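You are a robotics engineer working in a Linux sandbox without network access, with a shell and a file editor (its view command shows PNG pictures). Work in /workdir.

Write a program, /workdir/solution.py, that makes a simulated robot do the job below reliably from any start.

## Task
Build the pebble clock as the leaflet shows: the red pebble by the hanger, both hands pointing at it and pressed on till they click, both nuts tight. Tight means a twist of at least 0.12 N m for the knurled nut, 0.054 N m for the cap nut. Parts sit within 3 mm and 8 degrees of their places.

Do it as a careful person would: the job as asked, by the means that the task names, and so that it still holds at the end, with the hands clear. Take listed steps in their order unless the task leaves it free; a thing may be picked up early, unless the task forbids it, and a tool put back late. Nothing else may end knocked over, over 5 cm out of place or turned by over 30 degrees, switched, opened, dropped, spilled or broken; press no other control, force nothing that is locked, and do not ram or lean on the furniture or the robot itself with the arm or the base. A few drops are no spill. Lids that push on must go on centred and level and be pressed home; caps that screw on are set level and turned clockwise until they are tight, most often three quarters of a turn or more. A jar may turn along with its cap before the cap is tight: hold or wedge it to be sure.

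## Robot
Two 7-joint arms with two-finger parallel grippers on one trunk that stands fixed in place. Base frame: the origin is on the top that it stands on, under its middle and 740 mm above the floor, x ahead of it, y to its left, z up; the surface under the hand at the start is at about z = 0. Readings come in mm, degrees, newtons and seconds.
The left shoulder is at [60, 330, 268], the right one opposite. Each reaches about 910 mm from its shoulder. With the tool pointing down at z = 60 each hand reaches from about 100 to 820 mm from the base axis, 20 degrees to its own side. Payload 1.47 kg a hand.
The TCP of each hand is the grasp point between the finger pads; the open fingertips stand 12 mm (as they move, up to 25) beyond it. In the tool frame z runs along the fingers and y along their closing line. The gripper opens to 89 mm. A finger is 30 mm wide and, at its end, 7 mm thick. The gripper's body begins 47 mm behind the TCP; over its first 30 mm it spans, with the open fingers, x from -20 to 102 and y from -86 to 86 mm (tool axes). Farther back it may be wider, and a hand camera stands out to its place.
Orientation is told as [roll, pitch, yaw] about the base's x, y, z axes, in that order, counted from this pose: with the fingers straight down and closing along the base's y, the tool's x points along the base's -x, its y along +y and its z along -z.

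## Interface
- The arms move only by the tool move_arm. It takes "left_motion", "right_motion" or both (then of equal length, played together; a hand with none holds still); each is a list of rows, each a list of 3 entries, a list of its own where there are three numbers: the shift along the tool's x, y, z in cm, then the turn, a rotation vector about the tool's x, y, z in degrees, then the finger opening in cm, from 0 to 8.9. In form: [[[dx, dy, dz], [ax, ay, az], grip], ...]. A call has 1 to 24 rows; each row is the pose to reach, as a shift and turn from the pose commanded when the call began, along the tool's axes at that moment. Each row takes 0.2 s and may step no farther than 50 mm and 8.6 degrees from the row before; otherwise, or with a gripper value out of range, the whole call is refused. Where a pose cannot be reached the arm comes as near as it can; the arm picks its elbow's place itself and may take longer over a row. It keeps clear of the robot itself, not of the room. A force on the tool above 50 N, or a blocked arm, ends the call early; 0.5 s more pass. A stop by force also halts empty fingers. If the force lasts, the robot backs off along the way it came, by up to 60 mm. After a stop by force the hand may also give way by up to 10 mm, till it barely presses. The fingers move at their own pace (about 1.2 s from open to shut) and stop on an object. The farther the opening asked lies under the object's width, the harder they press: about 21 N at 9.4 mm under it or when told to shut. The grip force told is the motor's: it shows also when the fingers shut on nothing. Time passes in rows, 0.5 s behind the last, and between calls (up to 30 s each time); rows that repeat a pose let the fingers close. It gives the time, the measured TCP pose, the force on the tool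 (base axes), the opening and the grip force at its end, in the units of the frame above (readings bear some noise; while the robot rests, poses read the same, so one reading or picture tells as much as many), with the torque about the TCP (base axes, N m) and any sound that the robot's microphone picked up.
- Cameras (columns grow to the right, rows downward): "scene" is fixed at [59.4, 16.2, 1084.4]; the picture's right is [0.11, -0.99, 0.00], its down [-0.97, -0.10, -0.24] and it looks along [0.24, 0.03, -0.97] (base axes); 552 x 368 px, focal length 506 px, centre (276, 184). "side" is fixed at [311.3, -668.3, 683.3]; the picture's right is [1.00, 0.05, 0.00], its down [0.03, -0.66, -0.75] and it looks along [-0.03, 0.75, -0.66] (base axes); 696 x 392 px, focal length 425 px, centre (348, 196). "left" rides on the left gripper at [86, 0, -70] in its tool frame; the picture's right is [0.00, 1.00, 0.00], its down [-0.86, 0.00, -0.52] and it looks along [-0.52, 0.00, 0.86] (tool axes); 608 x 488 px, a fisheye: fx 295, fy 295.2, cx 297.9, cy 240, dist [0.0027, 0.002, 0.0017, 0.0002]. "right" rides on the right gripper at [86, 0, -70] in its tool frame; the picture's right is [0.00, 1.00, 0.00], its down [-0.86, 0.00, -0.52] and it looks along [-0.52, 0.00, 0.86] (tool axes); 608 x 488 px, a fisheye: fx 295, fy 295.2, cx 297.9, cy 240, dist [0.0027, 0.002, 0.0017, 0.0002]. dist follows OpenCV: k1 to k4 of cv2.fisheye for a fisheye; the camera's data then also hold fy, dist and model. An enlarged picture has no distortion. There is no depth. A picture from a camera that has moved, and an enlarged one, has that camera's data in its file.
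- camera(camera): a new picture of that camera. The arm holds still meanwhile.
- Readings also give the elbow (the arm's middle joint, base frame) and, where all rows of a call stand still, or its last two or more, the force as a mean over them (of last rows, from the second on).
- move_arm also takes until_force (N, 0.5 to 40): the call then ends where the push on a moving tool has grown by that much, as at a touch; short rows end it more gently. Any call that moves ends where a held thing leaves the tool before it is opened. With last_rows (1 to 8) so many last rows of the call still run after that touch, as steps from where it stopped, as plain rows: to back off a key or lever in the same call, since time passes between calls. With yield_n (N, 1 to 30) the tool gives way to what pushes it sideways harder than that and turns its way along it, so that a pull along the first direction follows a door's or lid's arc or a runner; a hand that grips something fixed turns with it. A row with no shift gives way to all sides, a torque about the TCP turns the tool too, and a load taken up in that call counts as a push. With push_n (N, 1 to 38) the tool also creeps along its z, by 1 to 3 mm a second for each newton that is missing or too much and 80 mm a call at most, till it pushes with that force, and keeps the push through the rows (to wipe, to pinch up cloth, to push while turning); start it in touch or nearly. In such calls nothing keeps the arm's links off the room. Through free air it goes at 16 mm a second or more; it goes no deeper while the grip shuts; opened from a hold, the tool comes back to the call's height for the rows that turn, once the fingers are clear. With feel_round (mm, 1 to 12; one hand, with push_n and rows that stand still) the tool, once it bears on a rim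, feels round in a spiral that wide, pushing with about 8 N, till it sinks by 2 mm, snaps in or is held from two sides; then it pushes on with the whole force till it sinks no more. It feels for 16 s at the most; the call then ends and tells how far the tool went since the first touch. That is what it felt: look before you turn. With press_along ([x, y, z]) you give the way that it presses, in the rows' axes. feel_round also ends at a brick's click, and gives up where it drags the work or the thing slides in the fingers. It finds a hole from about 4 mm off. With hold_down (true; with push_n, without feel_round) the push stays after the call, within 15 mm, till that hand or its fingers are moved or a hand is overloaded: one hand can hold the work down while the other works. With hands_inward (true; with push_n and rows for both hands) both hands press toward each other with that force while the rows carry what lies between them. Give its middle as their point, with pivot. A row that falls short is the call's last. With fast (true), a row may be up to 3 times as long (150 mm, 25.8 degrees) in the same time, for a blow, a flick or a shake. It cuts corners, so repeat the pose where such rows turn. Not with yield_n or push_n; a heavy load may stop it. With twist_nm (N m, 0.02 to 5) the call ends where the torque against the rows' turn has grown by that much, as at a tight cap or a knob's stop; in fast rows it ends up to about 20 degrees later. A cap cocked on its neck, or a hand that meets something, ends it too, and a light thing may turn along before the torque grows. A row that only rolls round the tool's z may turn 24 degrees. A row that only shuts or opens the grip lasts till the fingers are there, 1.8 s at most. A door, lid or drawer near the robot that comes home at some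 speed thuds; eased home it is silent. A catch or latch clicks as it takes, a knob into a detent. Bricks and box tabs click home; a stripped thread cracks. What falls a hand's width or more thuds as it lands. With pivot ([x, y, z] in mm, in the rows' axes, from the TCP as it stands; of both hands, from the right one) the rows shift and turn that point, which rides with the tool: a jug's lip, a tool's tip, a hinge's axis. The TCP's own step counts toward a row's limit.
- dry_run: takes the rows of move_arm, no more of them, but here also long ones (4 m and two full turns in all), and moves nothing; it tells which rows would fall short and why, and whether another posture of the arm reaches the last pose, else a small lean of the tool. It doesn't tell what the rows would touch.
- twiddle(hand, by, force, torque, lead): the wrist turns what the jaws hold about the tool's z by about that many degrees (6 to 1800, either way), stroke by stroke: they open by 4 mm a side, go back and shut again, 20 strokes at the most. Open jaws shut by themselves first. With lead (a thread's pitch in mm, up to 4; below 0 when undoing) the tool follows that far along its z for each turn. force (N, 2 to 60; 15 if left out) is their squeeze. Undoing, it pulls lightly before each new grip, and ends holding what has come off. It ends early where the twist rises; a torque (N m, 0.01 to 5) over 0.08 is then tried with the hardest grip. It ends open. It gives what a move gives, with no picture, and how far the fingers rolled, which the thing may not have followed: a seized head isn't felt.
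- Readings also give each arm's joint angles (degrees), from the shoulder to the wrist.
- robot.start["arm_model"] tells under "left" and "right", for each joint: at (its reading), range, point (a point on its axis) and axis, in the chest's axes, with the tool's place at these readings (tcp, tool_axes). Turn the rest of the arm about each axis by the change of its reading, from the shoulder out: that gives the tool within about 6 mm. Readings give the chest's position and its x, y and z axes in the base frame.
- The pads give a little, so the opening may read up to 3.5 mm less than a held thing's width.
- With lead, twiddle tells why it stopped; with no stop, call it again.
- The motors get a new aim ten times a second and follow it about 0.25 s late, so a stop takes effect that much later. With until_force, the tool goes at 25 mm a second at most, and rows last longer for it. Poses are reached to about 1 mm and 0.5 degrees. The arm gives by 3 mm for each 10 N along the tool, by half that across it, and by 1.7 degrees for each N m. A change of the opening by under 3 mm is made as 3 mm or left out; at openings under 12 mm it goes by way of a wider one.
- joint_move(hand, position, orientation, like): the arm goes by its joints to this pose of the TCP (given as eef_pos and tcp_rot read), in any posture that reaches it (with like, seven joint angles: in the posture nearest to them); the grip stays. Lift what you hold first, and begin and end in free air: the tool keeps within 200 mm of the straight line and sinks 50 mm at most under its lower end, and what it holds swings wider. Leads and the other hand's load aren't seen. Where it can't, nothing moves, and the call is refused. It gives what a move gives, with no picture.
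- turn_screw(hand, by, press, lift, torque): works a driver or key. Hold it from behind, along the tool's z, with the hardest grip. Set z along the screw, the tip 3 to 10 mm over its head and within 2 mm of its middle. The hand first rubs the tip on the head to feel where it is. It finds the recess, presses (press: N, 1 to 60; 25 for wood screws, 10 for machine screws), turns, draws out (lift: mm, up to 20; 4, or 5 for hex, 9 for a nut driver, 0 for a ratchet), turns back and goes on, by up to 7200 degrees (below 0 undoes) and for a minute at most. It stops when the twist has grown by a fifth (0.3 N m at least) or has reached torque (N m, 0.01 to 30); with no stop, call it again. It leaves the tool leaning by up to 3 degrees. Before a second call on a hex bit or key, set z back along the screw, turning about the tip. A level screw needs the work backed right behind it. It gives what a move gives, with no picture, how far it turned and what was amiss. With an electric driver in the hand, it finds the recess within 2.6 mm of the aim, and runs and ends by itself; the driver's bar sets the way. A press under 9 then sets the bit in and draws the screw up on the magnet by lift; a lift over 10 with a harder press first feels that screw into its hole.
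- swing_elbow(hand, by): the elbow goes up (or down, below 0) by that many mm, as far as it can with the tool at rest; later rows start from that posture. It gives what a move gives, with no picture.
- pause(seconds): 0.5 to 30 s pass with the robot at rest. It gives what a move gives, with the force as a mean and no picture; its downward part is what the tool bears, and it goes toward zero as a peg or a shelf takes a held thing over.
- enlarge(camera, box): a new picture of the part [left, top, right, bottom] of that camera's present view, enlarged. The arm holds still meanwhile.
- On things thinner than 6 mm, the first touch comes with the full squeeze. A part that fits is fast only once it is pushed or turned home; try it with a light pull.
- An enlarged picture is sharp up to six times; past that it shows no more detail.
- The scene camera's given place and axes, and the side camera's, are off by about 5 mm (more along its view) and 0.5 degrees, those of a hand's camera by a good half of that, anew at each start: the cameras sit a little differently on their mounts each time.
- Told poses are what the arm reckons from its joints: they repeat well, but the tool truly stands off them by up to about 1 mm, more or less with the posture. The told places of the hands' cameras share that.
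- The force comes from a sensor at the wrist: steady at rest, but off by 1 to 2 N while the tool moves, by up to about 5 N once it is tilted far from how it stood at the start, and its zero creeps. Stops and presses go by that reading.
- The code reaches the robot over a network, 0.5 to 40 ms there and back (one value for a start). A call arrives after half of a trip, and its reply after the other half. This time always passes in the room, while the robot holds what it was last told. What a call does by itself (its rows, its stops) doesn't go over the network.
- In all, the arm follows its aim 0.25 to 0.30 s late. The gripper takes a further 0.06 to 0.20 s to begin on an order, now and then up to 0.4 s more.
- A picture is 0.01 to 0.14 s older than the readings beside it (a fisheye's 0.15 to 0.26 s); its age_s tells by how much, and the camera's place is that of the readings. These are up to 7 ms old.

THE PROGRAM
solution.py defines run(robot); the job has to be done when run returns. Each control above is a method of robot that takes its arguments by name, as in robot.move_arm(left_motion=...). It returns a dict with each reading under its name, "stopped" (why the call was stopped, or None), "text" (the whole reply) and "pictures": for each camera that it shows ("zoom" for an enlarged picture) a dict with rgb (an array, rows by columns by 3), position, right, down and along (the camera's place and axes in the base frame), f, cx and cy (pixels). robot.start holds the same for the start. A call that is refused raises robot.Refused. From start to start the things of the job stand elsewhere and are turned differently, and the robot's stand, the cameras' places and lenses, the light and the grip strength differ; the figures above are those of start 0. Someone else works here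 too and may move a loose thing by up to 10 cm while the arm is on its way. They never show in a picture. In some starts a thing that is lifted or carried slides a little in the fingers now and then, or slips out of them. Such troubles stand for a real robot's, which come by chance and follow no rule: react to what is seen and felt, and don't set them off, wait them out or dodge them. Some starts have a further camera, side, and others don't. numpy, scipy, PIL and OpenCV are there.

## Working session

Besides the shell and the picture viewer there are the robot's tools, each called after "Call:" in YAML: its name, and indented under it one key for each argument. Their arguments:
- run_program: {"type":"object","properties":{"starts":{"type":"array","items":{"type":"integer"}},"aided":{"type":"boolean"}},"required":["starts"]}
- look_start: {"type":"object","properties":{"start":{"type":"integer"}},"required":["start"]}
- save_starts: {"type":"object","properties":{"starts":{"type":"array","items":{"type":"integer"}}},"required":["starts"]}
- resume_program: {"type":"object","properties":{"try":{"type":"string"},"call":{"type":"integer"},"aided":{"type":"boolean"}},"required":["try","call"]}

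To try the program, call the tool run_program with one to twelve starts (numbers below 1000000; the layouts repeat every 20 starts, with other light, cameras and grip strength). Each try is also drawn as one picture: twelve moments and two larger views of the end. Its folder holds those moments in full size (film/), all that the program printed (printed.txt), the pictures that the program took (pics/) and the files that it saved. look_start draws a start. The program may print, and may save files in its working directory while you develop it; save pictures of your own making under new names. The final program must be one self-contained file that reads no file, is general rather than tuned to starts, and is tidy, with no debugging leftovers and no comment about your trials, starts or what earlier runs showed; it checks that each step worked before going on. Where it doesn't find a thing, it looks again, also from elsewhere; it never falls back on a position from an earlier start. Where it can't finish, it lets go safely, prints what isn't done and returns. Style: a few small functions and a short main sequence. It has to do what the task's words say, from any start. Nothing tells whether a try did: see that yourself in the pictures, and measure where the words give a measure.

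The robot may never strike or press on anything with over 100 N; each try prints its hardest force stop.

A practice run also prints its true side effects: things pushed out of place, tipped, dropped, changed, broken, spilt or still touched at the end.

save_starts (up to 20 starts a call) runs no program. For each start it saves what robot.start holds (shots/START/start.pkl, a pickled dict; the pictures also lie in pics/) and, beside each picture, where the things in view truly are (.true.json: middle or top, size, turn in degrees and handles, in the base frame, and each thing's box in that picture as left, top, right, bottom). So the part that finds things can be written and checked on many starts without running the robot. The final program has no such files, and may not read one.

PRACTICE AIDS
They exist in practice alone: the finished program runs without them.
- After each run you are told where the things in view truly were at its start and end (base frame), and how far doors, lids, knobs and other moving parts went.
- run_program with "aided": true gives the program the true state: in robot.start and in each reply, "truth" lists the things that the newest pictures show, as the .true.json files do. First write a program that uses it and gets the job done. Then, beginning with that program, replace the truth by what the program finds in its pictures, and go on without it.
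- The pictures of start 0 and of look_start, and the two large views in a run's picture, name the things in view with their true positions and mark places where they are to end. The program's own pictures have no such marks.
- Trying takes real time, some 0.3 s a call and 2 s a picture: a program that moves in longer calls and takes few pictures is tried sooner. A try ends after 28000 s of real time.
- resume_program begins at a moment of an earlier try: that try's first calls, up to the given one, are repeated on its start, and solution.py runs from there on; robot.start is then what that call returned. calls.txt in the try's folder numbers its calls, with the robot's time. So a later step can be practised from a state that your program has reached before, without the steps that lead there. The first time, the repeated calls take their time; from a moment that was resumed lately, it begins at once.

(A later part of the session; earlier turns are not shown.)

```bash
cd /workdir && wc -l src/*.py && cat src/a_base.py src/b_kit.py
```

```text
   95 src/a_base.py
  132 src/b_kit.py
  223 src/c_see.py
  237 src/d_table.py
  247 src/e_arm.py
  186 src/f_plan.py
  447 src/g_job.py
 1567 total
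"""Builds the pebble clock. Lengths are in mm, angles in degrees, all in the base frame."""
import functools
import heapq
import itertools
from types import SimpleNamespace

import cv2
import numpy as np
from scipy.linalg import block_diag
from scipy.ndimage import gaussian_filter1d
from scipy.optimize import least_squares
from scipy.spatial.transform import Rotation

UP = np.array([0., 0., 1.])
DOWN = np.diag([-1., 1., -1.])
CAMERA = np.array([86.5, 0., -70.])     # the hand camera in the tool frame
TIP = 24.8                              # fingertips beyond the TCP at small openings
OPEN = 89.
FLOOR = 72.                             # the hands and their loads travel above this height


class Trouble(Exception):
    """A step did not go as planned; looking again and retrying may help."""


# ---------------------------------------------------------------- geometry

def unit(v):
    v = np.asarray(v, float)
    return v / np.maximum(np.linalg.norm(v, axis=-1, keepdims=True), 1e-9)


def dist(a, b):
    return np.linalg.norm(np.subtract(a, b), axis=-1)


def rot(vector):
    return cv2.Rodrigues(np.radians(np.asarray(vector, float)))[0]


def rotvec(R):
    return Rotation.from_matrix(R).as_rotvec(degrees=True)


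def spin(angle):
    return rot(UP * angle)


def tool(yaw, lean=0):
    """A tool orientation; a lean above 0 lifts the camera's side."""
    return spin(yaw) @ rot([0, lean, 0]) @ DOWN


def upright(R):
    """The nearest orientation with its z axis straight up."""
    return rot(unit(np.cross(R[:, 2], UP) + [1e-7, 0, 0]) * angle(R[:, 2], UP)) @ R


def heading(v):
    return np.degrees(np.arctan2(v[1], v[0]))


def angle(a, b):
    return np.degrees(np.arccos(np.clip((unit(a) * unit(b)).sum(-1), -1, 1)))


def wrap(a):
    return (a + 180) % 360 - 180


def grid(*axes):
    return np.array(list(itertools.product(*axes)), float)


def circle(radius, z, n=24):
    a = np.arange(n) * 2 * np.pi / n
    return np.c_[radius * np.cos(a), radius * np.sin(a), np.full(n, z)]


def cheapest(options, *stages, limit=np.inf):
    """Best-first search over (cost, option) pairs; each stage refines an option at added cost."""
    order, heap = itertools.count(), []

    def push(base, stage, pairs):
        for cost, option in pairs:
            if base + cost < limit:
                heapq.heappush(heap, (base + cost, next(order), stage, option))

    push(0, 0, options)
    while heap:
        cost, _, stage, option = heapq.heappop(heap)
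        if stage == len(stages):
            return cost, option
        push(cost, stage + 1, stages[stage](*option))
    return np.inf, None

# ---------------------------------------------------------------- the kit

FACE, FRAME, INNER, OUTER, RING = 34., 42., 99., 120., 68.   # the dial's heights and half widths
SHAFT, WALL = 66.5, 285.
FLAT = 22.5     # a hub sits firmly in the fingers at this angle to the blade, and every 45 degrees on

# The stones' radii in tenths of a mm, along a spiral of 160 directions from top to peg.
RED_STONE = """
    100 99 102 103 98 106 103 104 107 100 111 109 101 112 106 114 112 101 118 114 106 116 110
    123 117 100 124 115 118 114 105 130 119 105 123 118 128 117 101 130 116 117 118 110 137 124
    104 127 118 130 115 102 134 120 117 123 120 138 121 103 123 117 130 116 108 139 128 116 122
    124 134 116 104 124 123 129 120 119 141 125 112 118 124 130 115 111 131 132 128 120 129 134
    120 113 120 131 126 117 121 140 134 126 119 133 124 118 118 129 139 126 116 127 131 127 125
    122 136 120 116 121 135 137 127 117 126 122 121 123 127 135 121 116 120 127 126 123 120 124
    118 116 117 118 118 113 113 113 111 110 108 107 105 104 103 101 100 98 97 96 95 94"""
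BLACK_STONE = """
    90 93 91 93 95 91 97 96 95 99 94 102 101 95 104 101 102 104 97 108 107 102 109 104 110 108
    102 109 110 110 111 107 113 110 111 114 111 113 111 113 112 109 115 112 113 120 111 119 114
    112 116 109 121 119 107 120 116 113 119 112 126 119 110 118 109 119 128 111 123 120 116 117
    109 128 128 110 121 111 118 122 115 127 128 117 115 107 128 135 115 123 116 122 115 111 130
    141 121 116 108 127 126 119 124 126 127 112 108 130 143 124 119 114 124 117 114 123 136 129
    113 110 124 131 120 119 124 122 114 113 122 133 124 117 118 119 123 116 118 123 119 116 115
    117 117 114 113 114 112 110 108 107 105 104 103 101 100 98 97 96 95 94"""
GREY_STONE = """
    72 72 75 73 74 76 73 77 74 76 80 75 78 77 76 83 78 80 82 77 83 78 81 89 81 84 81 80 91 82 86
    90 83 86 79 85 99 87 85 86 86 92 83 88 97 89 85 83 90 104 88 87 90 93 88 85 92 103 90 86 88
    99 100 90 93 96 96 87 91 102 112 89 90 93 106 96 93 102 104 93 91 96 114 114 91 99 101 102
    96 99 115 116 93 98 102 112 109 98 114 112 99 103 105 123 125 96 111 112 106 110 105 126 127
    100 114 109 117 123 105 124 120 105 115 109 128 132 108 122 112 115 120 113 126 126 113 118
    111 122 121 117 118 116 114 113 111 113 112 110 108 107 105 104 103 101 100 98 97 96 95 94"""


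def cylinder(radius, low, high):
    return np.vstack([circle(radius, z) for z in (low, (low + high) / 2, high)])


def pebble(radii):
    k = np.arange(160) + .5
    z, a = 1 - k / 80, k * np.pi * (3 - 5 ** .5)
    spiral = np.c_[np.sqrt(1 - z * z)[:, None] * np.c_[np.cos(a), np.sin(a)], z]
    return [spiral * np.array(radii.split(), float)[:, None] / 10, cylinder(3, -14, -9), cylinder(3, -19, -14)]


def clock_hand(length, widest, half):
    xs = np.r_[np.linspace(6, widest, int(widest / 7))[:-1], np.linspace(widest, length, 3)]
    cuts = [grid([x], (-y, y), (-4.5, -2.8)) for x, y in zip(xs, np.interp(xs, (4, widest, length), (2.9, half, 0)))]
    return [cylinder(7.5, -4.5, 4.5)] + [np.vstack(ends) for ends in zip(cuts, cuts[1:])]


# Each part is a list of convex pieces. The first is gripped; z is up and x along the blade.
SHAPES = {
    'red pebble': pebble(RED_STONE),
    'black pebble': pebble(BLACK_STONE),
    'grey pebble': pebble(GREY_STONE),
    'hour hand': clock_hand(38.3, 23.5, 5.4),
    'minute hand': clock_hand(54.3, 34, 4.1),
    'knurled nut': [cylinder(10.1, -4.3, 4.3)],
    'cap nut': [np.vstack([cylinder(6.9, -4.6, 5), circle(6.2, 6.8), circle(3, 7.8)])],
}
PEG = -1        # the piece by which a lying pebble can be taken
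COLOURS = {'red pebble': 'red', 'black pebble': 'dark', 'grey pebble': 'dark', 'hour hand': 'dark',
           'minute hand': 'red', 'knurled nut': 'brass', 'cap nut': 'brass'}

# How parts of a kind go on. seat: height of the part's origin when it is home; entry: how far above
# that it first meets its hole or the shaft; home: how far above that it slides freely; reach: how
# far below the origin the fingers may go; slack: how far above its seat it may be let go.
PEBBLE = SimpleNamespace(seat=43., entry=10., home=6., reach=7.3, slack=5.)
FITS = {
    'knurled nut': SimpleNamespace(seat=38., entry=32.5, home=10., reach=2., slack=0, pitch=1.25, torque=.2),
    'red pebble': PEBBLE, 'black pebble': PEBBLE, 'grey pebble': PEBBLE,
    'hour hand': SimpleNamespace(seat=47.5, entry=23.5, home=3.5, reach=3.3, slack=0),
    'minute hand': SimpleNamespace(seat=57.3, entry=13.7, home=3.5, reach=3.3, slack=0),
    'cap nut': SimpleNamespace(seat=66.5, entry=4.7, home=6., reach=1.6, slack=0, pitch=.7, torque=.09),
}
MARKS = ['red pebble'] + ['grey pebble' if hour % 3 else 'black pebble' for hour in range(1, 12)]
HOLES = circle(RING, 0, 12) * [1, -1, 1]

# The leaflet's steps, each a list of seats: a kind of part and its place in the dial's frame.
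STEPS = [[('knurled nut', 0., 0.)], [(kind, x, y) for kind, (x, y, _) in zip(MARKS, HOLES)],
         [('hour hand', 0., 0.)], [('minute hand', 0., 0.)], [('cap nut', 0., 0.)]]


class Part:
    def __init__(self, kind, p, R):
        self.kind, self.p, self.R = kind, np.array(p, float), R

    def pieces(self):
        return [piece @ self.R.T + self.p for piece in SHAPES[self.kind]]

    def visible(self):
        """Its pieces that have its colour, in its own frame."""
        return SHAPES[self.kind][:1 if 'pebble' in self.kind else None]

    def points(self):
        return np.vstack(self.pieces())

    def tilt(self):
        return angle(self.R[:, 2], UP)

    def moved(self, p, R):
        """This part as seen from outside a frame at (p, R) in which it is now given."""
        return Part(self.kind, p + R @ self.p, R @ self.R)

    def within(self, p, R):
        return self.moved(-R.T @ p, R.T)


def gripper_boxes(gap):
    """Boxes (x, y and z limits in the tool frame) around the two fingers and the rest of the hand."""
    g = gap / 2
    tip = TIP - max(0, gap - 40) ** 2 / 190
    fingers = [box for s in (-1, 1) for box in (
        ((-15.5, 15.5), (s * g, s * (g + 7)), (tip - 40, tip)),
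        ((-9, 9), (s * g, s * (g + 13.5)), (tip - 45, tip - 9)))]
    body = [((-14, 14), (-g - 30, g + 30), (-50, tip - 45)), ((-20, 20), (-g - 50, g + 50), (-75, -38)),
            ((-40, 40), (-52, 52), (-130, -53)), ((38, 103), (-22, 22), (-105, -60)),
            ((-62, -30), (-28, 28), (-125, -78)), ((-50, 50), (-50, 50), (-290, -130))]
    return fingers + body


def surface(box, step):
    points = grid(*(np.linspace(a, b, int(abs(b - a) / step) + 2) for a, b in box))
    return points[(points[..., None] == np.array(box)).any((1, 2))]


@functools.cache
def gripper_points(shut, opened):
    """Points on the fingers as they move between two openings, and on the rest of the hand."""
    boxes = gripper_boxes(opened)
    fingers = np.vstack([surface(box, 5) for box in boxes[:4] + gripper_boxes(shut)[0:4:2]])
    return fingers, np.vstack([surface(box, 16) for box in boxes[4:]])
```

```bash
cd /workdir && cat src/c_see.py src/d_table.py
```

```text
# ---------------------------------------------------------------- pictures

CORNER, SIZE = np.array([-80., -700.]), (840, 1400)    # maps have 1 mm cells: x down, y across


def disc(diameter):
    return cv2.getStructuringElement(cv2.MORPH_ELLIPSE, (int(diameter) | 1,) * 2)


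def morph(mask, how, diameter):
    return cv2.morphologyEx(mask.astype(np.uint8), how, disc(diameter)) > 0


def contours(mask):
    found = cv2.findContours(mask.astype(np.uint8), cv2.RETR_EXTERNAL, cv2.CHAIN_APPROX_NONE)[0]
    return sorted(found, key=cv2.contourArea, reverse=True)


def fill(shape, outlines):
    mask = np.zeros(shape, np.uint8)
    for points in outlines:
        hull = cv2.convexHull(np.round(np.clip(points, -3e4, 3e4) * 8).astype(np.int32))
        cv2.fillConvexPoly(mask, hull, 1, shift=3)
    return mask > 0


def cells(points):
    return (np.asarray(points)[..., :2] - CORNER)[..., ::-1]


def lookup(image, uv):
    u, v = np.moveaxis(np.rint(uv).astype(np.int32), -1, 0)
    return image[np.clip(v, 0, image.shape[0] - 1), np.clip(u, 0, image.shape[1] - 1)]


def sample(image, uv):
    return cv2.remap(image, uv.astype(np.float32), None, cv2.INTER_LINEAR, borderMode=cv2.BORDER_REPLICATE)


class View:
    """An enlarged picture of a hand camera, with that camera's calibration applied."""

    def __init__(self, picture, arm):
        self.arm = arm
        self.rgb = cv2.GaussianBlur(picture['rgb'].astype(np.float32), (0, 0), 1.)
        self.shape, self.f = self.rgb.shape[:2], picture['f']
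        self.centre = np.array([picture['cx'], picture['cy']])
        u, _, v = np.linalg.svd(np.array([picture[k] for k in ('right', 'down', 'along')]).T)
        self.told = np.array(picture['position']), u @ v
        self.hidden = self.correct(arm.mount, arm.bias).cover(arm.solids()[:7])
        self.pale = np.ones(self.shape, bool)       # where a light grey pixel need not be a stone

    def correct(self, mount, bias):
        p, A = self.told
        self.p, self.A = p + A @ mount[:3] + bias, A @ rot(mount[3:])
        return self

    def px(self, points):
        d = (np.asarray(points, float) - self.p) @ self.A
        return d[..., :2] / np.maximum(d[..., 2:], 1) * self.f + self.centre

    def ray(self, uv):
        d = (np.asarray(uv, float) - self.centre) / self.f
        return unit(np.concatenate([d, np.ones_like(d[..., :1])], -1) @ self.A.T)

    def on(self, uv, z):
        d = self.ray(uv)
        return self.p + d * ((z - self.p[2]) / d[..., 2:])

    def scale(self, point):
        return self.f / dist(self.p, point)

    def shows(self, points):
        uv = self.px(points)
        return ((uv >= 0) & (uv < self.shape[::-1])).all(-1)

    def cover(self, solids):
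        """The pixels covered by these convex solids."""
        return fill(self.shape, [self.px(s) for s in solids])

    def flat(self, image, z):
        """The image as a map of the level plane at height z."""
        corners = np.float32([[0, 0], [0, 400], [400, 400], [400, 0]])
        H = cv2.getPerspectiveTransform(corners, np.float32(cells(self.on(corners, z))))
        return cv2.warpPerspective(image.astype(np.float32), H, SIZE[::-1])

    def colour(self, name, strict=False):
        """The pixels of one material, told by their colour against the dial's white."""
        r, g, b = np.moveaxis(np.log(self.rgb / self.arm.white + .03), -1, 0)
        warm, green, light = r - b, g - (r + b) / 2, (r + g + b) / 3
        plain = (green > -.09) & (green < .13)
        blue, wood = warm < -.35, plain & (warm > .1) & (warm < .4)
        if name == 'dark':
            blend = morph(blue, cv2.MORPH_DILATE, 7) & morph(wood, cv2.MORPH_DILATE, 7)
            stone = np.where(self.pale, (warm < -.065) & (light < -.2), warm < .05)
            grey = ~blue & ~blend & (stone | ((warm < .1) & (light < -.7)))
            sunk = cv2.morphologyEx(light, cv2.MORPH_BLACKHAT, np.ones((int(30 * self.f / self.p[2]),) * 2))
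            shaded = (sunk > .7) & (light < -1.2) & (warm > -.25)
            return plain & (grey | ((warm < .1) & (light < -1.65)) if strict else grey | shaded)
        return {'blue': blue, 'wood': wood,
                'red': (green < -.09) & (warm > .15), 'brass': (green > .13) & (warm > 0)}[name]


# ---------------------------------------------------------------- fitting a part to its outlines

TURNS = np.vstack([[spin(a) for a in range(0, 360, 1)], Rotation.random(1500, random_state=0).as_matrix()])
SHIFTS = np.random.default_rng(0).normal(0, 1, (len(TURNS), 3)) * [3, 3, 5]


def outline(view, colour, near, reach):
    """The edges of the patch of this colour near a point."""
    scale, spot = view.scale(near), tuple(map(float, view.px(near)))
    mask = morph(morph(view.colour(colour) & ~view.hidden, cv2.MORPH_OPEN, .6 * scale), cv2.MORPH_CLOSE, 1.6 * scale)
    blobs = [(cv2.pointPolygonTest(c, spot, True) / scale, cv2.contourArea(c) / scale ** 2, c) for c in contours(mask)[:8]]
    blobs = sorted((b for b in blobs if b[0] > -reach and b[1] > 12), key=lambda b: -min(b[0], 0) - b[1] ** .5)
    rays = edges(view, [c for _, _, c in blobs], scale, .7)
    return rays[dist(rays @ np.r_[near, 1], 0) < 42]


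def edges(view, borders, scale, search):
    """The edges found within some mm of the first border. Each is a ray, given as the plane that
    grazes the part there and the plane across that (normal and offset)."""
    if not borders:
        return np.zeros((0, 2, 4))
    c, every = borders[0][:, 0].astype(float), max(2, int(.9 * scale))
    c, along = c[::every], unit(gaussian_filter1d(c, 1.1 * scale, 0, order=1, mode='wrap'))[::every]
    out, steps = np.c_[-along[:, 1], along[:, 0]], np.arange(-search - .2, search + .25, .1) * scale
    profile = sample(np.sqrt(view.rgb), c[:, None] + out[:, None] * steps[:, None])
    contrast = dist(profile[:, 4:], profile[:, :-4])
    c = c + out * steps[2:-2][contrast.argmax(1), None]
    beyond = c + out * scale
    good = (contrast.max(1) > .45) & ~lookup(view.hidden, beyond) & ((beyond > 0) & (beyond < view.shape[::-1])).all(1)
    grazing = unit(np.cross(view.ray(c), view.ray(c + along)))
    normals = np.stack([grazing, np.cross(grazing, view.ray(c))], 1)[good]
    return np.concatenate([normals, -normals @ view.p[:, None]], -1)


def misfit(pieces, rays, p, R):
    """For each pose and ray: the gap to the nearest piece, how far aside that touches, and its lever."""
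    normals, across = (np.float32(rays[:, k, :3] @ R) for k in (0, 1))
    tops = np.stack([piece[(normals @ np.float32(piece.T)).argmax(-1)] for piece in pieces])
    gaps, aside = ((tops * n).sum(-1) + p @ rays[:, k, :3].T + rays[:, k, 3] for k, n in enumerate((normals, across)))
    aside = np.maximum(abs(aside) - 7, 0)
    nearest = (gaps ** 2 + aside ** 2).argmin(0), *np.indices(gaps.shape[1:])
    return gaps[nearest], aside[nearest], tops[nearest] @ R.transpose(0, 2, 1)


def settle(pieces, sides, p, R, widths, firm=0):
    """Robust Gauss-Newton steps for many poses at once, and how well they then fit (0 to 1).

    sides holds the rays of each view, which may all be shifted a little. firm (6 x 6) holds the
    poses near their start."""
    rays, shifts = np.vstack(sides), block_diag(*(side[:, 0, :3] for side in sides))
    n, hold = rays[:, 0, :3], block_diag(np.zeros((6, 6)) + firm, np.eye(3 * len(sides)) * 4)
    damping, total = np.diag([.1] * 3 + [.002] * (len(hold) - 3)), np.zeros((len(p), len(hold), 1))
    fixed = [np.broadcast_to(a, (len(p), *a.shape)) for a in (n, shifts)]
    for width in widths:
        gaps, aside, levers = misfit(pieces, rays, p, R)
        gaps = gaps + total[:, 6:, 0] @ shifts.T
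        agree = 1 / (1 + (gaps ** 2 + aside ** 2) / width ** 2)
        J = np.concatenate([fixed[0], np.cross(levers, n) * np.pi / 180, fixed[1]], -1)
        JW = (J * agree[..., None] ** 2).transpose(0, 2, 1)
        step = -np.linalg.solve(JW @ J + hold + damping, JW @ gaps[..., None] + hold @ total)
        total += step
        p, R = p + step[:, :3, 0], Rotation.from_rotvec(step[:, 3:6, 0], degrees=True).as_matrix() @ R
    return p, R, agree.mean(1)


def polish(part, views, firm=0):
    """The part fitted to the edges along its own silhouettes, and how well it fits."""
    p, R = part.p, part.R
    for search in (1.6, .9):
        solids = [piece @ R.T + p for piece in part.visible()]
        sides = [edges(v, contours(v.cover(solids) & ~v.hidden), v.scale(p), search) for v in views]
        if sum(map(len, sides)) < 10:
            return part, 0
        (p,), (R,), (score,) = settle(part.visible(), sides, p[None], R[None], (.8, .5, .3, .3, .3), firm)
    part = Part(part.kind, p, R)
    return part, score * (np.median([filled(view, part) for view in views]) > .72)


def stiffness(axes, give):
    """A hold on a pose that may be off by so much along and about the axes."""
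    frame = np.kron(np.eye(2), axes)
    return frame @ np.diag(.5 / np.square(give)) @ frame.T


def recognise(kind, views, sides, near):
    """Such a part posed to explain the views, and how well it fits their edges and their patches."""
    pieces, rays = Part(kind, UP, DOWN).visible(), np.vstack(sides)
    middle = least_squares(lambda x: rays.reshape(-1, 4) @ np.r_[x, 1], near, loss='cauchy', f_scale=15).x
    p, R = middle + SHIFTS - TURNS @ np.mean([piece.mean(0) for piece in pieces], 0), TURNS
    for every, widths, keep in ((len(rays) // 70 + 1, (5, 3, 2, 1.2, .8), 120), (2, (1.5, 1, .6, .4, .3), 10), (1, (.3,) * 6, 1)):
        p, R, scores = settle(pieces, [side[::every] for side in sides], p, R, widths)
        best = np.argsort(-scores * (1 + .05 * (R[:, 2, 2] > .98)))[:keep]
        p, R = p[best], R[best]
    flip = kind == 'knurled nut' and R[0, 2, 2] < 0       # it looks the same from both sides
    part, score = polish(Part(kind, p[0], R[0] @ DOWN if flip else R[0]), views)
    if part.tilt() < (4.5 if 'hand' in kind else 14):
        part, score = polish(Part(kind, part.p, upright(part.R)), views, stiffness(np.eye(3), (9, 9, 9, .01, .01, 9)))
    return part, score, scores.max()


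def follow(part, view, firm):
    """The part near its expected pose as one view shows it, and how well it fits."""
    rays = outline(view, COLOURS[part.kind], part.p, 8)
    if len(rays) < 10:
        return part, 0
    p, R, _ = settle(part.visible(), [rays], part.p[None], part.R[None], (5, 3, 2, 1.2, .8, .5, .4), firm)
    return polish(Part(part.kind, p[0], R[0]), [view], firm)


def filled(view, part):
    """The share of the part's visible silhouette that has the part's colour."""
    inside = view.cover([piece @ part.R.T + part.p for piece in part.visible()]) & ~view.hidden
    mask = morph(view.colour(COLOURS[part.kind]), cv2.MORPH_CLOSE, 3 * view.scale(part.p))
    return (mask & inside).sum() / max(inside.sum(), 1)


def shown(part, views, default):
    return max((filled(view, part) for view in views if view.shows(part.p)), default=default)


# ---------------------------------------------------------------- the table

class Dial:
    """The dial's pose; its x axis points to the hanger."""

    def __init__(self, x, y, yaw, z=0.):
        self.p, self.yaw, self.R = np.array([x, y, z]), yaw, spin(yaw)

    def at(self, points):
        return np.asarray(points, float) @ self.R.T + self.p

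    def holes(self):
        return self.at(HOLES + UP * FACE)

    def seat(self, kind, x, y):
        return self.at([x, y, FITS[kind].seat])

    def solids(self):
        """The four sides of the frame, then the hanger."""
        side = grid((INNER, OUTER), (-OUTER, OUTER), (FACE, FRAME))
        hanger = grid((OUTER, 150), (-14, 14), (30, FRAME))
        return [self.at(side @ spin(a).T) for a in (0, 90, 180, 270)] + [self.at(hanger)]

    def body(self):
        return self.at(grid((-OUTER, OUTER), (-OUTER, OUTER), (21, FRAME)))


def find_dial(views):
    """The dial's rough pose up to quarter turns: a light square within a dark frame."""
    seen = sum(v.flat(~v.hidden, 38) for v in views)
    light = sum(v.flat(np.log(v.rgb[..., 1] + 5) * ~v.hidden, 38) for v in views) / np.maximum(seen, 1e-3)
    light = cv2.resize(np.where(seen > .5, light, np.median(light[seen > .5])), None, fx=.5, fy=.5)
    best = (0,)
    for yaw in range(0, 90, 3):
        square = [fill((181, 181), [(grid((-h, h), (-h, h), [0]) @ spin(yaw).T)[:, 1::-1] / 2 + 90])
                  for h in (84, 96, 103, 116)]
        inner, frame = square[1] & ~square[0], square[3] & ~square[2]
        match = cv2.filter2D(light, -1, inner / inner.sum() - frame / frame.sum())
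        best = max(best, (match.max(), *(np.array(np.unravel_index(match.argmax(), match.shape)) * 2 + CORNER), yaw))
    if best[0] < .7:
        raise Trouble('the dial is not in view')
    return Dial(*best[1:])


def refine_dial(dial, views, reach=9):
    """The dial's exact pose from the inner edges of its frame, or None if they are not where they should be."""
    steps, rows, shown = np.arange(-reach, reach, .25), [], np.zeros(2)
    for view, side in itertools.product(views, (0, 90, 180, 270)):
        R = dial.R @ spin(side)
        z = FRAME if (view.p - dial.p) @ R[:, 0] > INNER else FACE
        along = np.arange(-84, 85, 4.)
        scan = grid(along, INNER + steps, [z])[:, [1, 0, 2]].reshape(len(along), -1, 3) @ R.T + dial.p
        profile = sample(view.rgb[..., 1] / view.arm.white[1], view.px(scan))
        fall = -gaussian_filter1d(profile, 4, order=1)
        clear = view.shows(scan).all(1) & ~lookup(view.hidden, view.px(scan)).any(1)
        good = clear & (fall.max(1) > .012)
        shown[side // 90 % 2] += clear.sum()
        rows += [(*R[:2, 0], -np.radians(s), 1, steps[k]) for s, k in zip(along[good], fall.argmax(1)[good])]
    rows = np.array(rows).reshape(-1, 5)
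    fit = least_squares(lambda x: np.r_[rows[:, :4] @ x - rows[:, 4], x * [.05, .05, .1, 1]], np.zeros(4),
                        loss='cauchy', f_scale=.4)
    agree = abs(rows[abs(fit.fun[:-4]) < 1, :2] @ dial.R[:2, :2]).sum(0)      # across each of the dial's axes
    if (agree < .3 * shown - 3).any():
        return None
    return Dial(*(dial.p[:2] + fit.x[:2]), dial.yaw + fit.x[2])


def turn_to_hanger(dial, views):
    brass = np.max([v.flat(v.colour('brass'), 38) for v in views], 0)
    choices = [Dial(*dial.p[:2], dial.yaw + a) for a in (0, 90, 180, 270)]
    shares = [lookup(brass, cells(d.at(circle(9, 0) + [136, 0, 0]))).mean() for d in choices]
    if max(shares) < .4:
        raise Trouble('the hanger is not in view')
    return choices[np.argmax(shares)]


def find_mats(views):
    """The two blue mats with their racks, and the nuts' posts, as lists of solids."""
    seen = sum(v.flat(~v.hidden, 8) for v in views)
    blue = sum(v.flat(v.colour('blue') & ~v.hidden, 8) for v in views) / np.maximum(seen, .5) > .55
    blocks, posts = [], []
    for c in contours(morph(blue, cv2.MORPH_OPEN, 9)):
        (u, v), (a, b), turn = cv2.minAreaRect(c)
        if cv2.contourArea(c) < 18000:
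            break
        p, R = np.r_[CORNER + (v, u), 0], spin((45 - turn) % 90 - 45)
        if max(a, b) < 205:
            shapes = [grid((-h, h), (-h, h), (0, z)) for h, z in ((90, 8), (80, 20))]
        else:
            shapes = [grid((-115, 115), (-95, 95), (0, 8)), grid((10, 110), (-55, 55), (0, 20))]
            posts += [(cylinder(r, 8, z) + [-30, y, 0]) @ R.T + p
                      for y, r, z in ((22, 7, 14), (22, 3, 19), (-30, 6, 14), (-30, 3, 19))]
        blocks += [s @ R.T + p for s in shapes]
    return blocks, posts


def largest(mask):
    labels = cv2.connectedComponents(np.uint8(mask))[1]
    return labels == np.bincount(labels[mask]).argmax()


def find_walls(views, known):
    """Safe heights for unseen places and large unknown things; the largest is the leaflet, leaning back."""
    bare = np.max([v.flat(morph(v.colour('wood'), cv2.MORPH_OPEN, 7), 0) for v in views], 0) > .5
    bare = morph(bare, cv2.MORPH_OPEN, 7) | fill(SIZE, [cells(s) for s in known])
    walls = morph(morph(~largest(bare), cv2.MORPH_CLOSE, 9), cv2.MORPH_OPEN, 45)
    leaflet = largest(walls)
    heights = np.where(leaflet, 25 + 3.5 * leaflet.cumsum(0), 45 + cv2.distanceTransform(np.uint8(walls), cv2.DIST_L2, 3))
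    heights = np.float32(np.minimum(heights, WALL) * walls)
    heights[np.flatnonzero((~walls).sum(1) > 150)[-1] - 10:] = 900      # the room's wall behind the table
    return heights


def raise_to(heights, solids):
    for solid in sorted(solids, key=lambda s: s[:, 2].max()):
        inside = fill(SIZE, [cells(solid)])
        heights[inside] = np.maximum(heights[inside], solid[:, 2].max())
    return heights


STAND = [grid((-80, 77), (-29, 29), (0, 108)), cylinder(57, 0, 70) - [8, 0, 0], cylinder(35, 0, 900) - [10, 0, 0],
         *(cylinder(r, 0, z) + [60, y, 0] for y in (-330, 330) for r, z in ((66, 20), (58, WALL)))]


class Table:
    """What is known of the things on the table."""

    def __init__(self):
        self.dial, self.blocks, self.posts = None, [], []
        self.wall_heights = np.full(SIZE, WALL, np.float32)
        self.loose, self.fitted = [], {}        # fitted: by seat, in the dial's frame

    def parts(self, but=None):
        fitted = [part.moved(self.dial.p, self.dial.R) for part in self.fitted.values()]
        return [part for part in self.loose if part is not but] + fitted

    def open_seats(self):
        """The free seats of the first step that is not done."""
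        return next(filter(None, ([seat for seat in step if seat not in self.fitted] for step in STEPS)), [])

    def lacking(self, colour):
        """The kinds of this colour of which not all parts are known."""
        wanted, known = [seat[0] for step in STEPS for seat in step], [part.kind for part in self.parts()]
        return [kind for kind in SHAPES if COLOURS[kind] == colour and known.count(kind) < wanted.count(kind)]

    def sits_on(self, part, seat):
        """Whether the part is in its hole or on the shaft, though perhaps not yet home."""
        home = self.dial.seat(*seat)
        return (part.kind == seat[0] and dist(part.p[:2], home[:2]) < 2.5 and part.tilt() < 12
                and -2.5 < part.p[2] - home[2] < FITS[part.kind].home + 1.5)

    def is_home(self, part, seat):
        return self.sits_on(part, seat) and part.p[2] < self.dial.seat(*seat)[2] + 2 and abs(self.misaim(part)) < 8

    def misaim(self, part):
        """By how much a hand has to turn to point to the hanger."""
        return wrap(self.dial.yaw - heading(part.R[:, 0])) if 'hand' in part.kind else 0

    def faults(self):
        """What is missing or wrong."""
        missing = [seat[0] for step in STEPS for seat in step if seat not in self.fitted]
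        return missing + [f'the aim of the {part.kind}' for part in self.fitted.values()
                          if 'hand' in part.kind and abs(heading(part.R[:, 0])) > 8]

    def take(self, part):
        self.loose = [other for other in self.loose if other is not part]

    def fit(self, part, seat):
        self.fitted[seat] = part.within(self.dial.p, self.dial.R)

    def forget_missing(self, views):
        """Drops the parts that these views do not show in their places."""
        self.loose = [part for part in self.loose if shown(part, views, 1) > .7]
        self.fitted = {seat: part for seat, part in self.fitted.items()
                       if 'pebble' not in part.kind or shown(part.moved(self.dial.p, self.dial.R), views, 1) > .7}

    def clutter(self, parts):
        """The solids of these parts and of the other things that can hide one or be mistaken for it."""
        if self.dial is None:
            return []
        shaft = [self.dial.at(cylinder(r, FACE, z)) for r, z in ((4.5, FRAME), (3, SHAFT))]
        return self.dial.solids() + shaft + STAND[:2] + [s for part in parts for s in part.pieces()]

    def ground(self):
        face = [self.dial.at(grid((-INNER, INNER), (-INNER, INNER), [FACE]))] if self.dial else []
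        return raise_to(np.zeros(SIZE, np.float32), self.blocks + face)

    def heights(self, but=None, more=()):
        heights = np.maximum(self.ground(), self.wall_heights)
        return raise_to(heights, self.clutter(self.parts(but)) + self.posts + STAND + list(more))

    def screen(self, view, near, colour):
        """Hides the pixels in which a part of this colour near this point cannot be told from other things."""
        parts = [part for part in self.parts() if COLOURS[part.kind] == colour or part.points()[:, 2].max() > near[2]]
        solids = [s for s in self.clutter(parts) if dist(s[:, :2], near[:2]).min() < 260]
        solids += [s for s in self.posts if dist(s.mean(0)[:2], near[:2]) > 7]
        if near[2] < FACE - 8:
            solids.append(self.dial.body())
        view.hidden = morph(view.cover(solids) | view.hidden, cv2.MORPH_DILATE, 2.4 * view.scale(near))
        return self.mark_pale(view)

    def mark_pale(self, view):
        ground = view.on(np.indices(view.shape[::-1]).T, 0)
        view.pale = view.cover([self.dial.body()]) | (lookup(self.wall_heights, cells(ground)) > 0)
        return view

    def map(self, views):
        self.blocks, self.posts = find_mats(views)
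        near_stand = grid((-80, 110), (-420, 420), [0])
        self.wall_heights = find_walls(views, self.blocks + [self.dial.body(), near_stand])
        for view in views:
            self.mark_pale(view)

    def strays(self, views):
        """Colour and rough place of the part-sized blobs that nothing known explains, best seen first."""
        ground, walls = self.ground(), morph(self.wall_heights > 0, cv2.MORPH_ERODE, 11)
        seated = [Part(seat[0], self.dial.seat(*seat), self.dial.R) for seat in self.open_seats()]
        found = [(-np.inf, COLOURS[part.kind], part.p) for part in seated if shown(part, views, 0) > .55]
        holes = [circle(4, 0) + hole for hole in self.dial.holes()]
        for view in views:
            scale = view.f / view.p[2]
            known = morph(view.cover(self.clutter(self.parts()) + holes + STAND) | view.hidden, cv2.MORPH_DILATE, 6 * scale)
            bare = view.colour('wood') | view.colour('blue') | view.cover([self.dial.body()])
            for colour in ('brass', 'red', 'dark'):
                mask = morph(view.colour(colour, strict=True) & ~known, cv2.MORPH_OPEN, 2.5 * scale)
                for c in contours(morph(mask, cv2.MORPH_CLOSE, 3 * scale)):
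                    middle, z = c[:, 0].mean(0), FACE + 8
                    for _ in range(2):
                        z = lookup(ground, cells(view.on(middle, z))) + 9
                    p, rim = view.on(middle, z), contours(morph(fill(view.shape, [c]), cv2.MORPH_DILATE, 10 * scale))[0]
                    area = cv2.contourArea(np.float32(view.on(c[:, 0], z)[:, :2]))
                    free = lookup(bare, rim).mean()
                    if 85 < area < 1700 and free > .7 and 20 < p[0] < 620 and not lookup(walls, cells(p)):
                        found.append((angle(view.p - p, UP) - min(area, 250) / 8 - 60 * free, colour, p))
        return [(colour, p) for _, colour, p in sorted(found, key=lambda f: f[0])]
```

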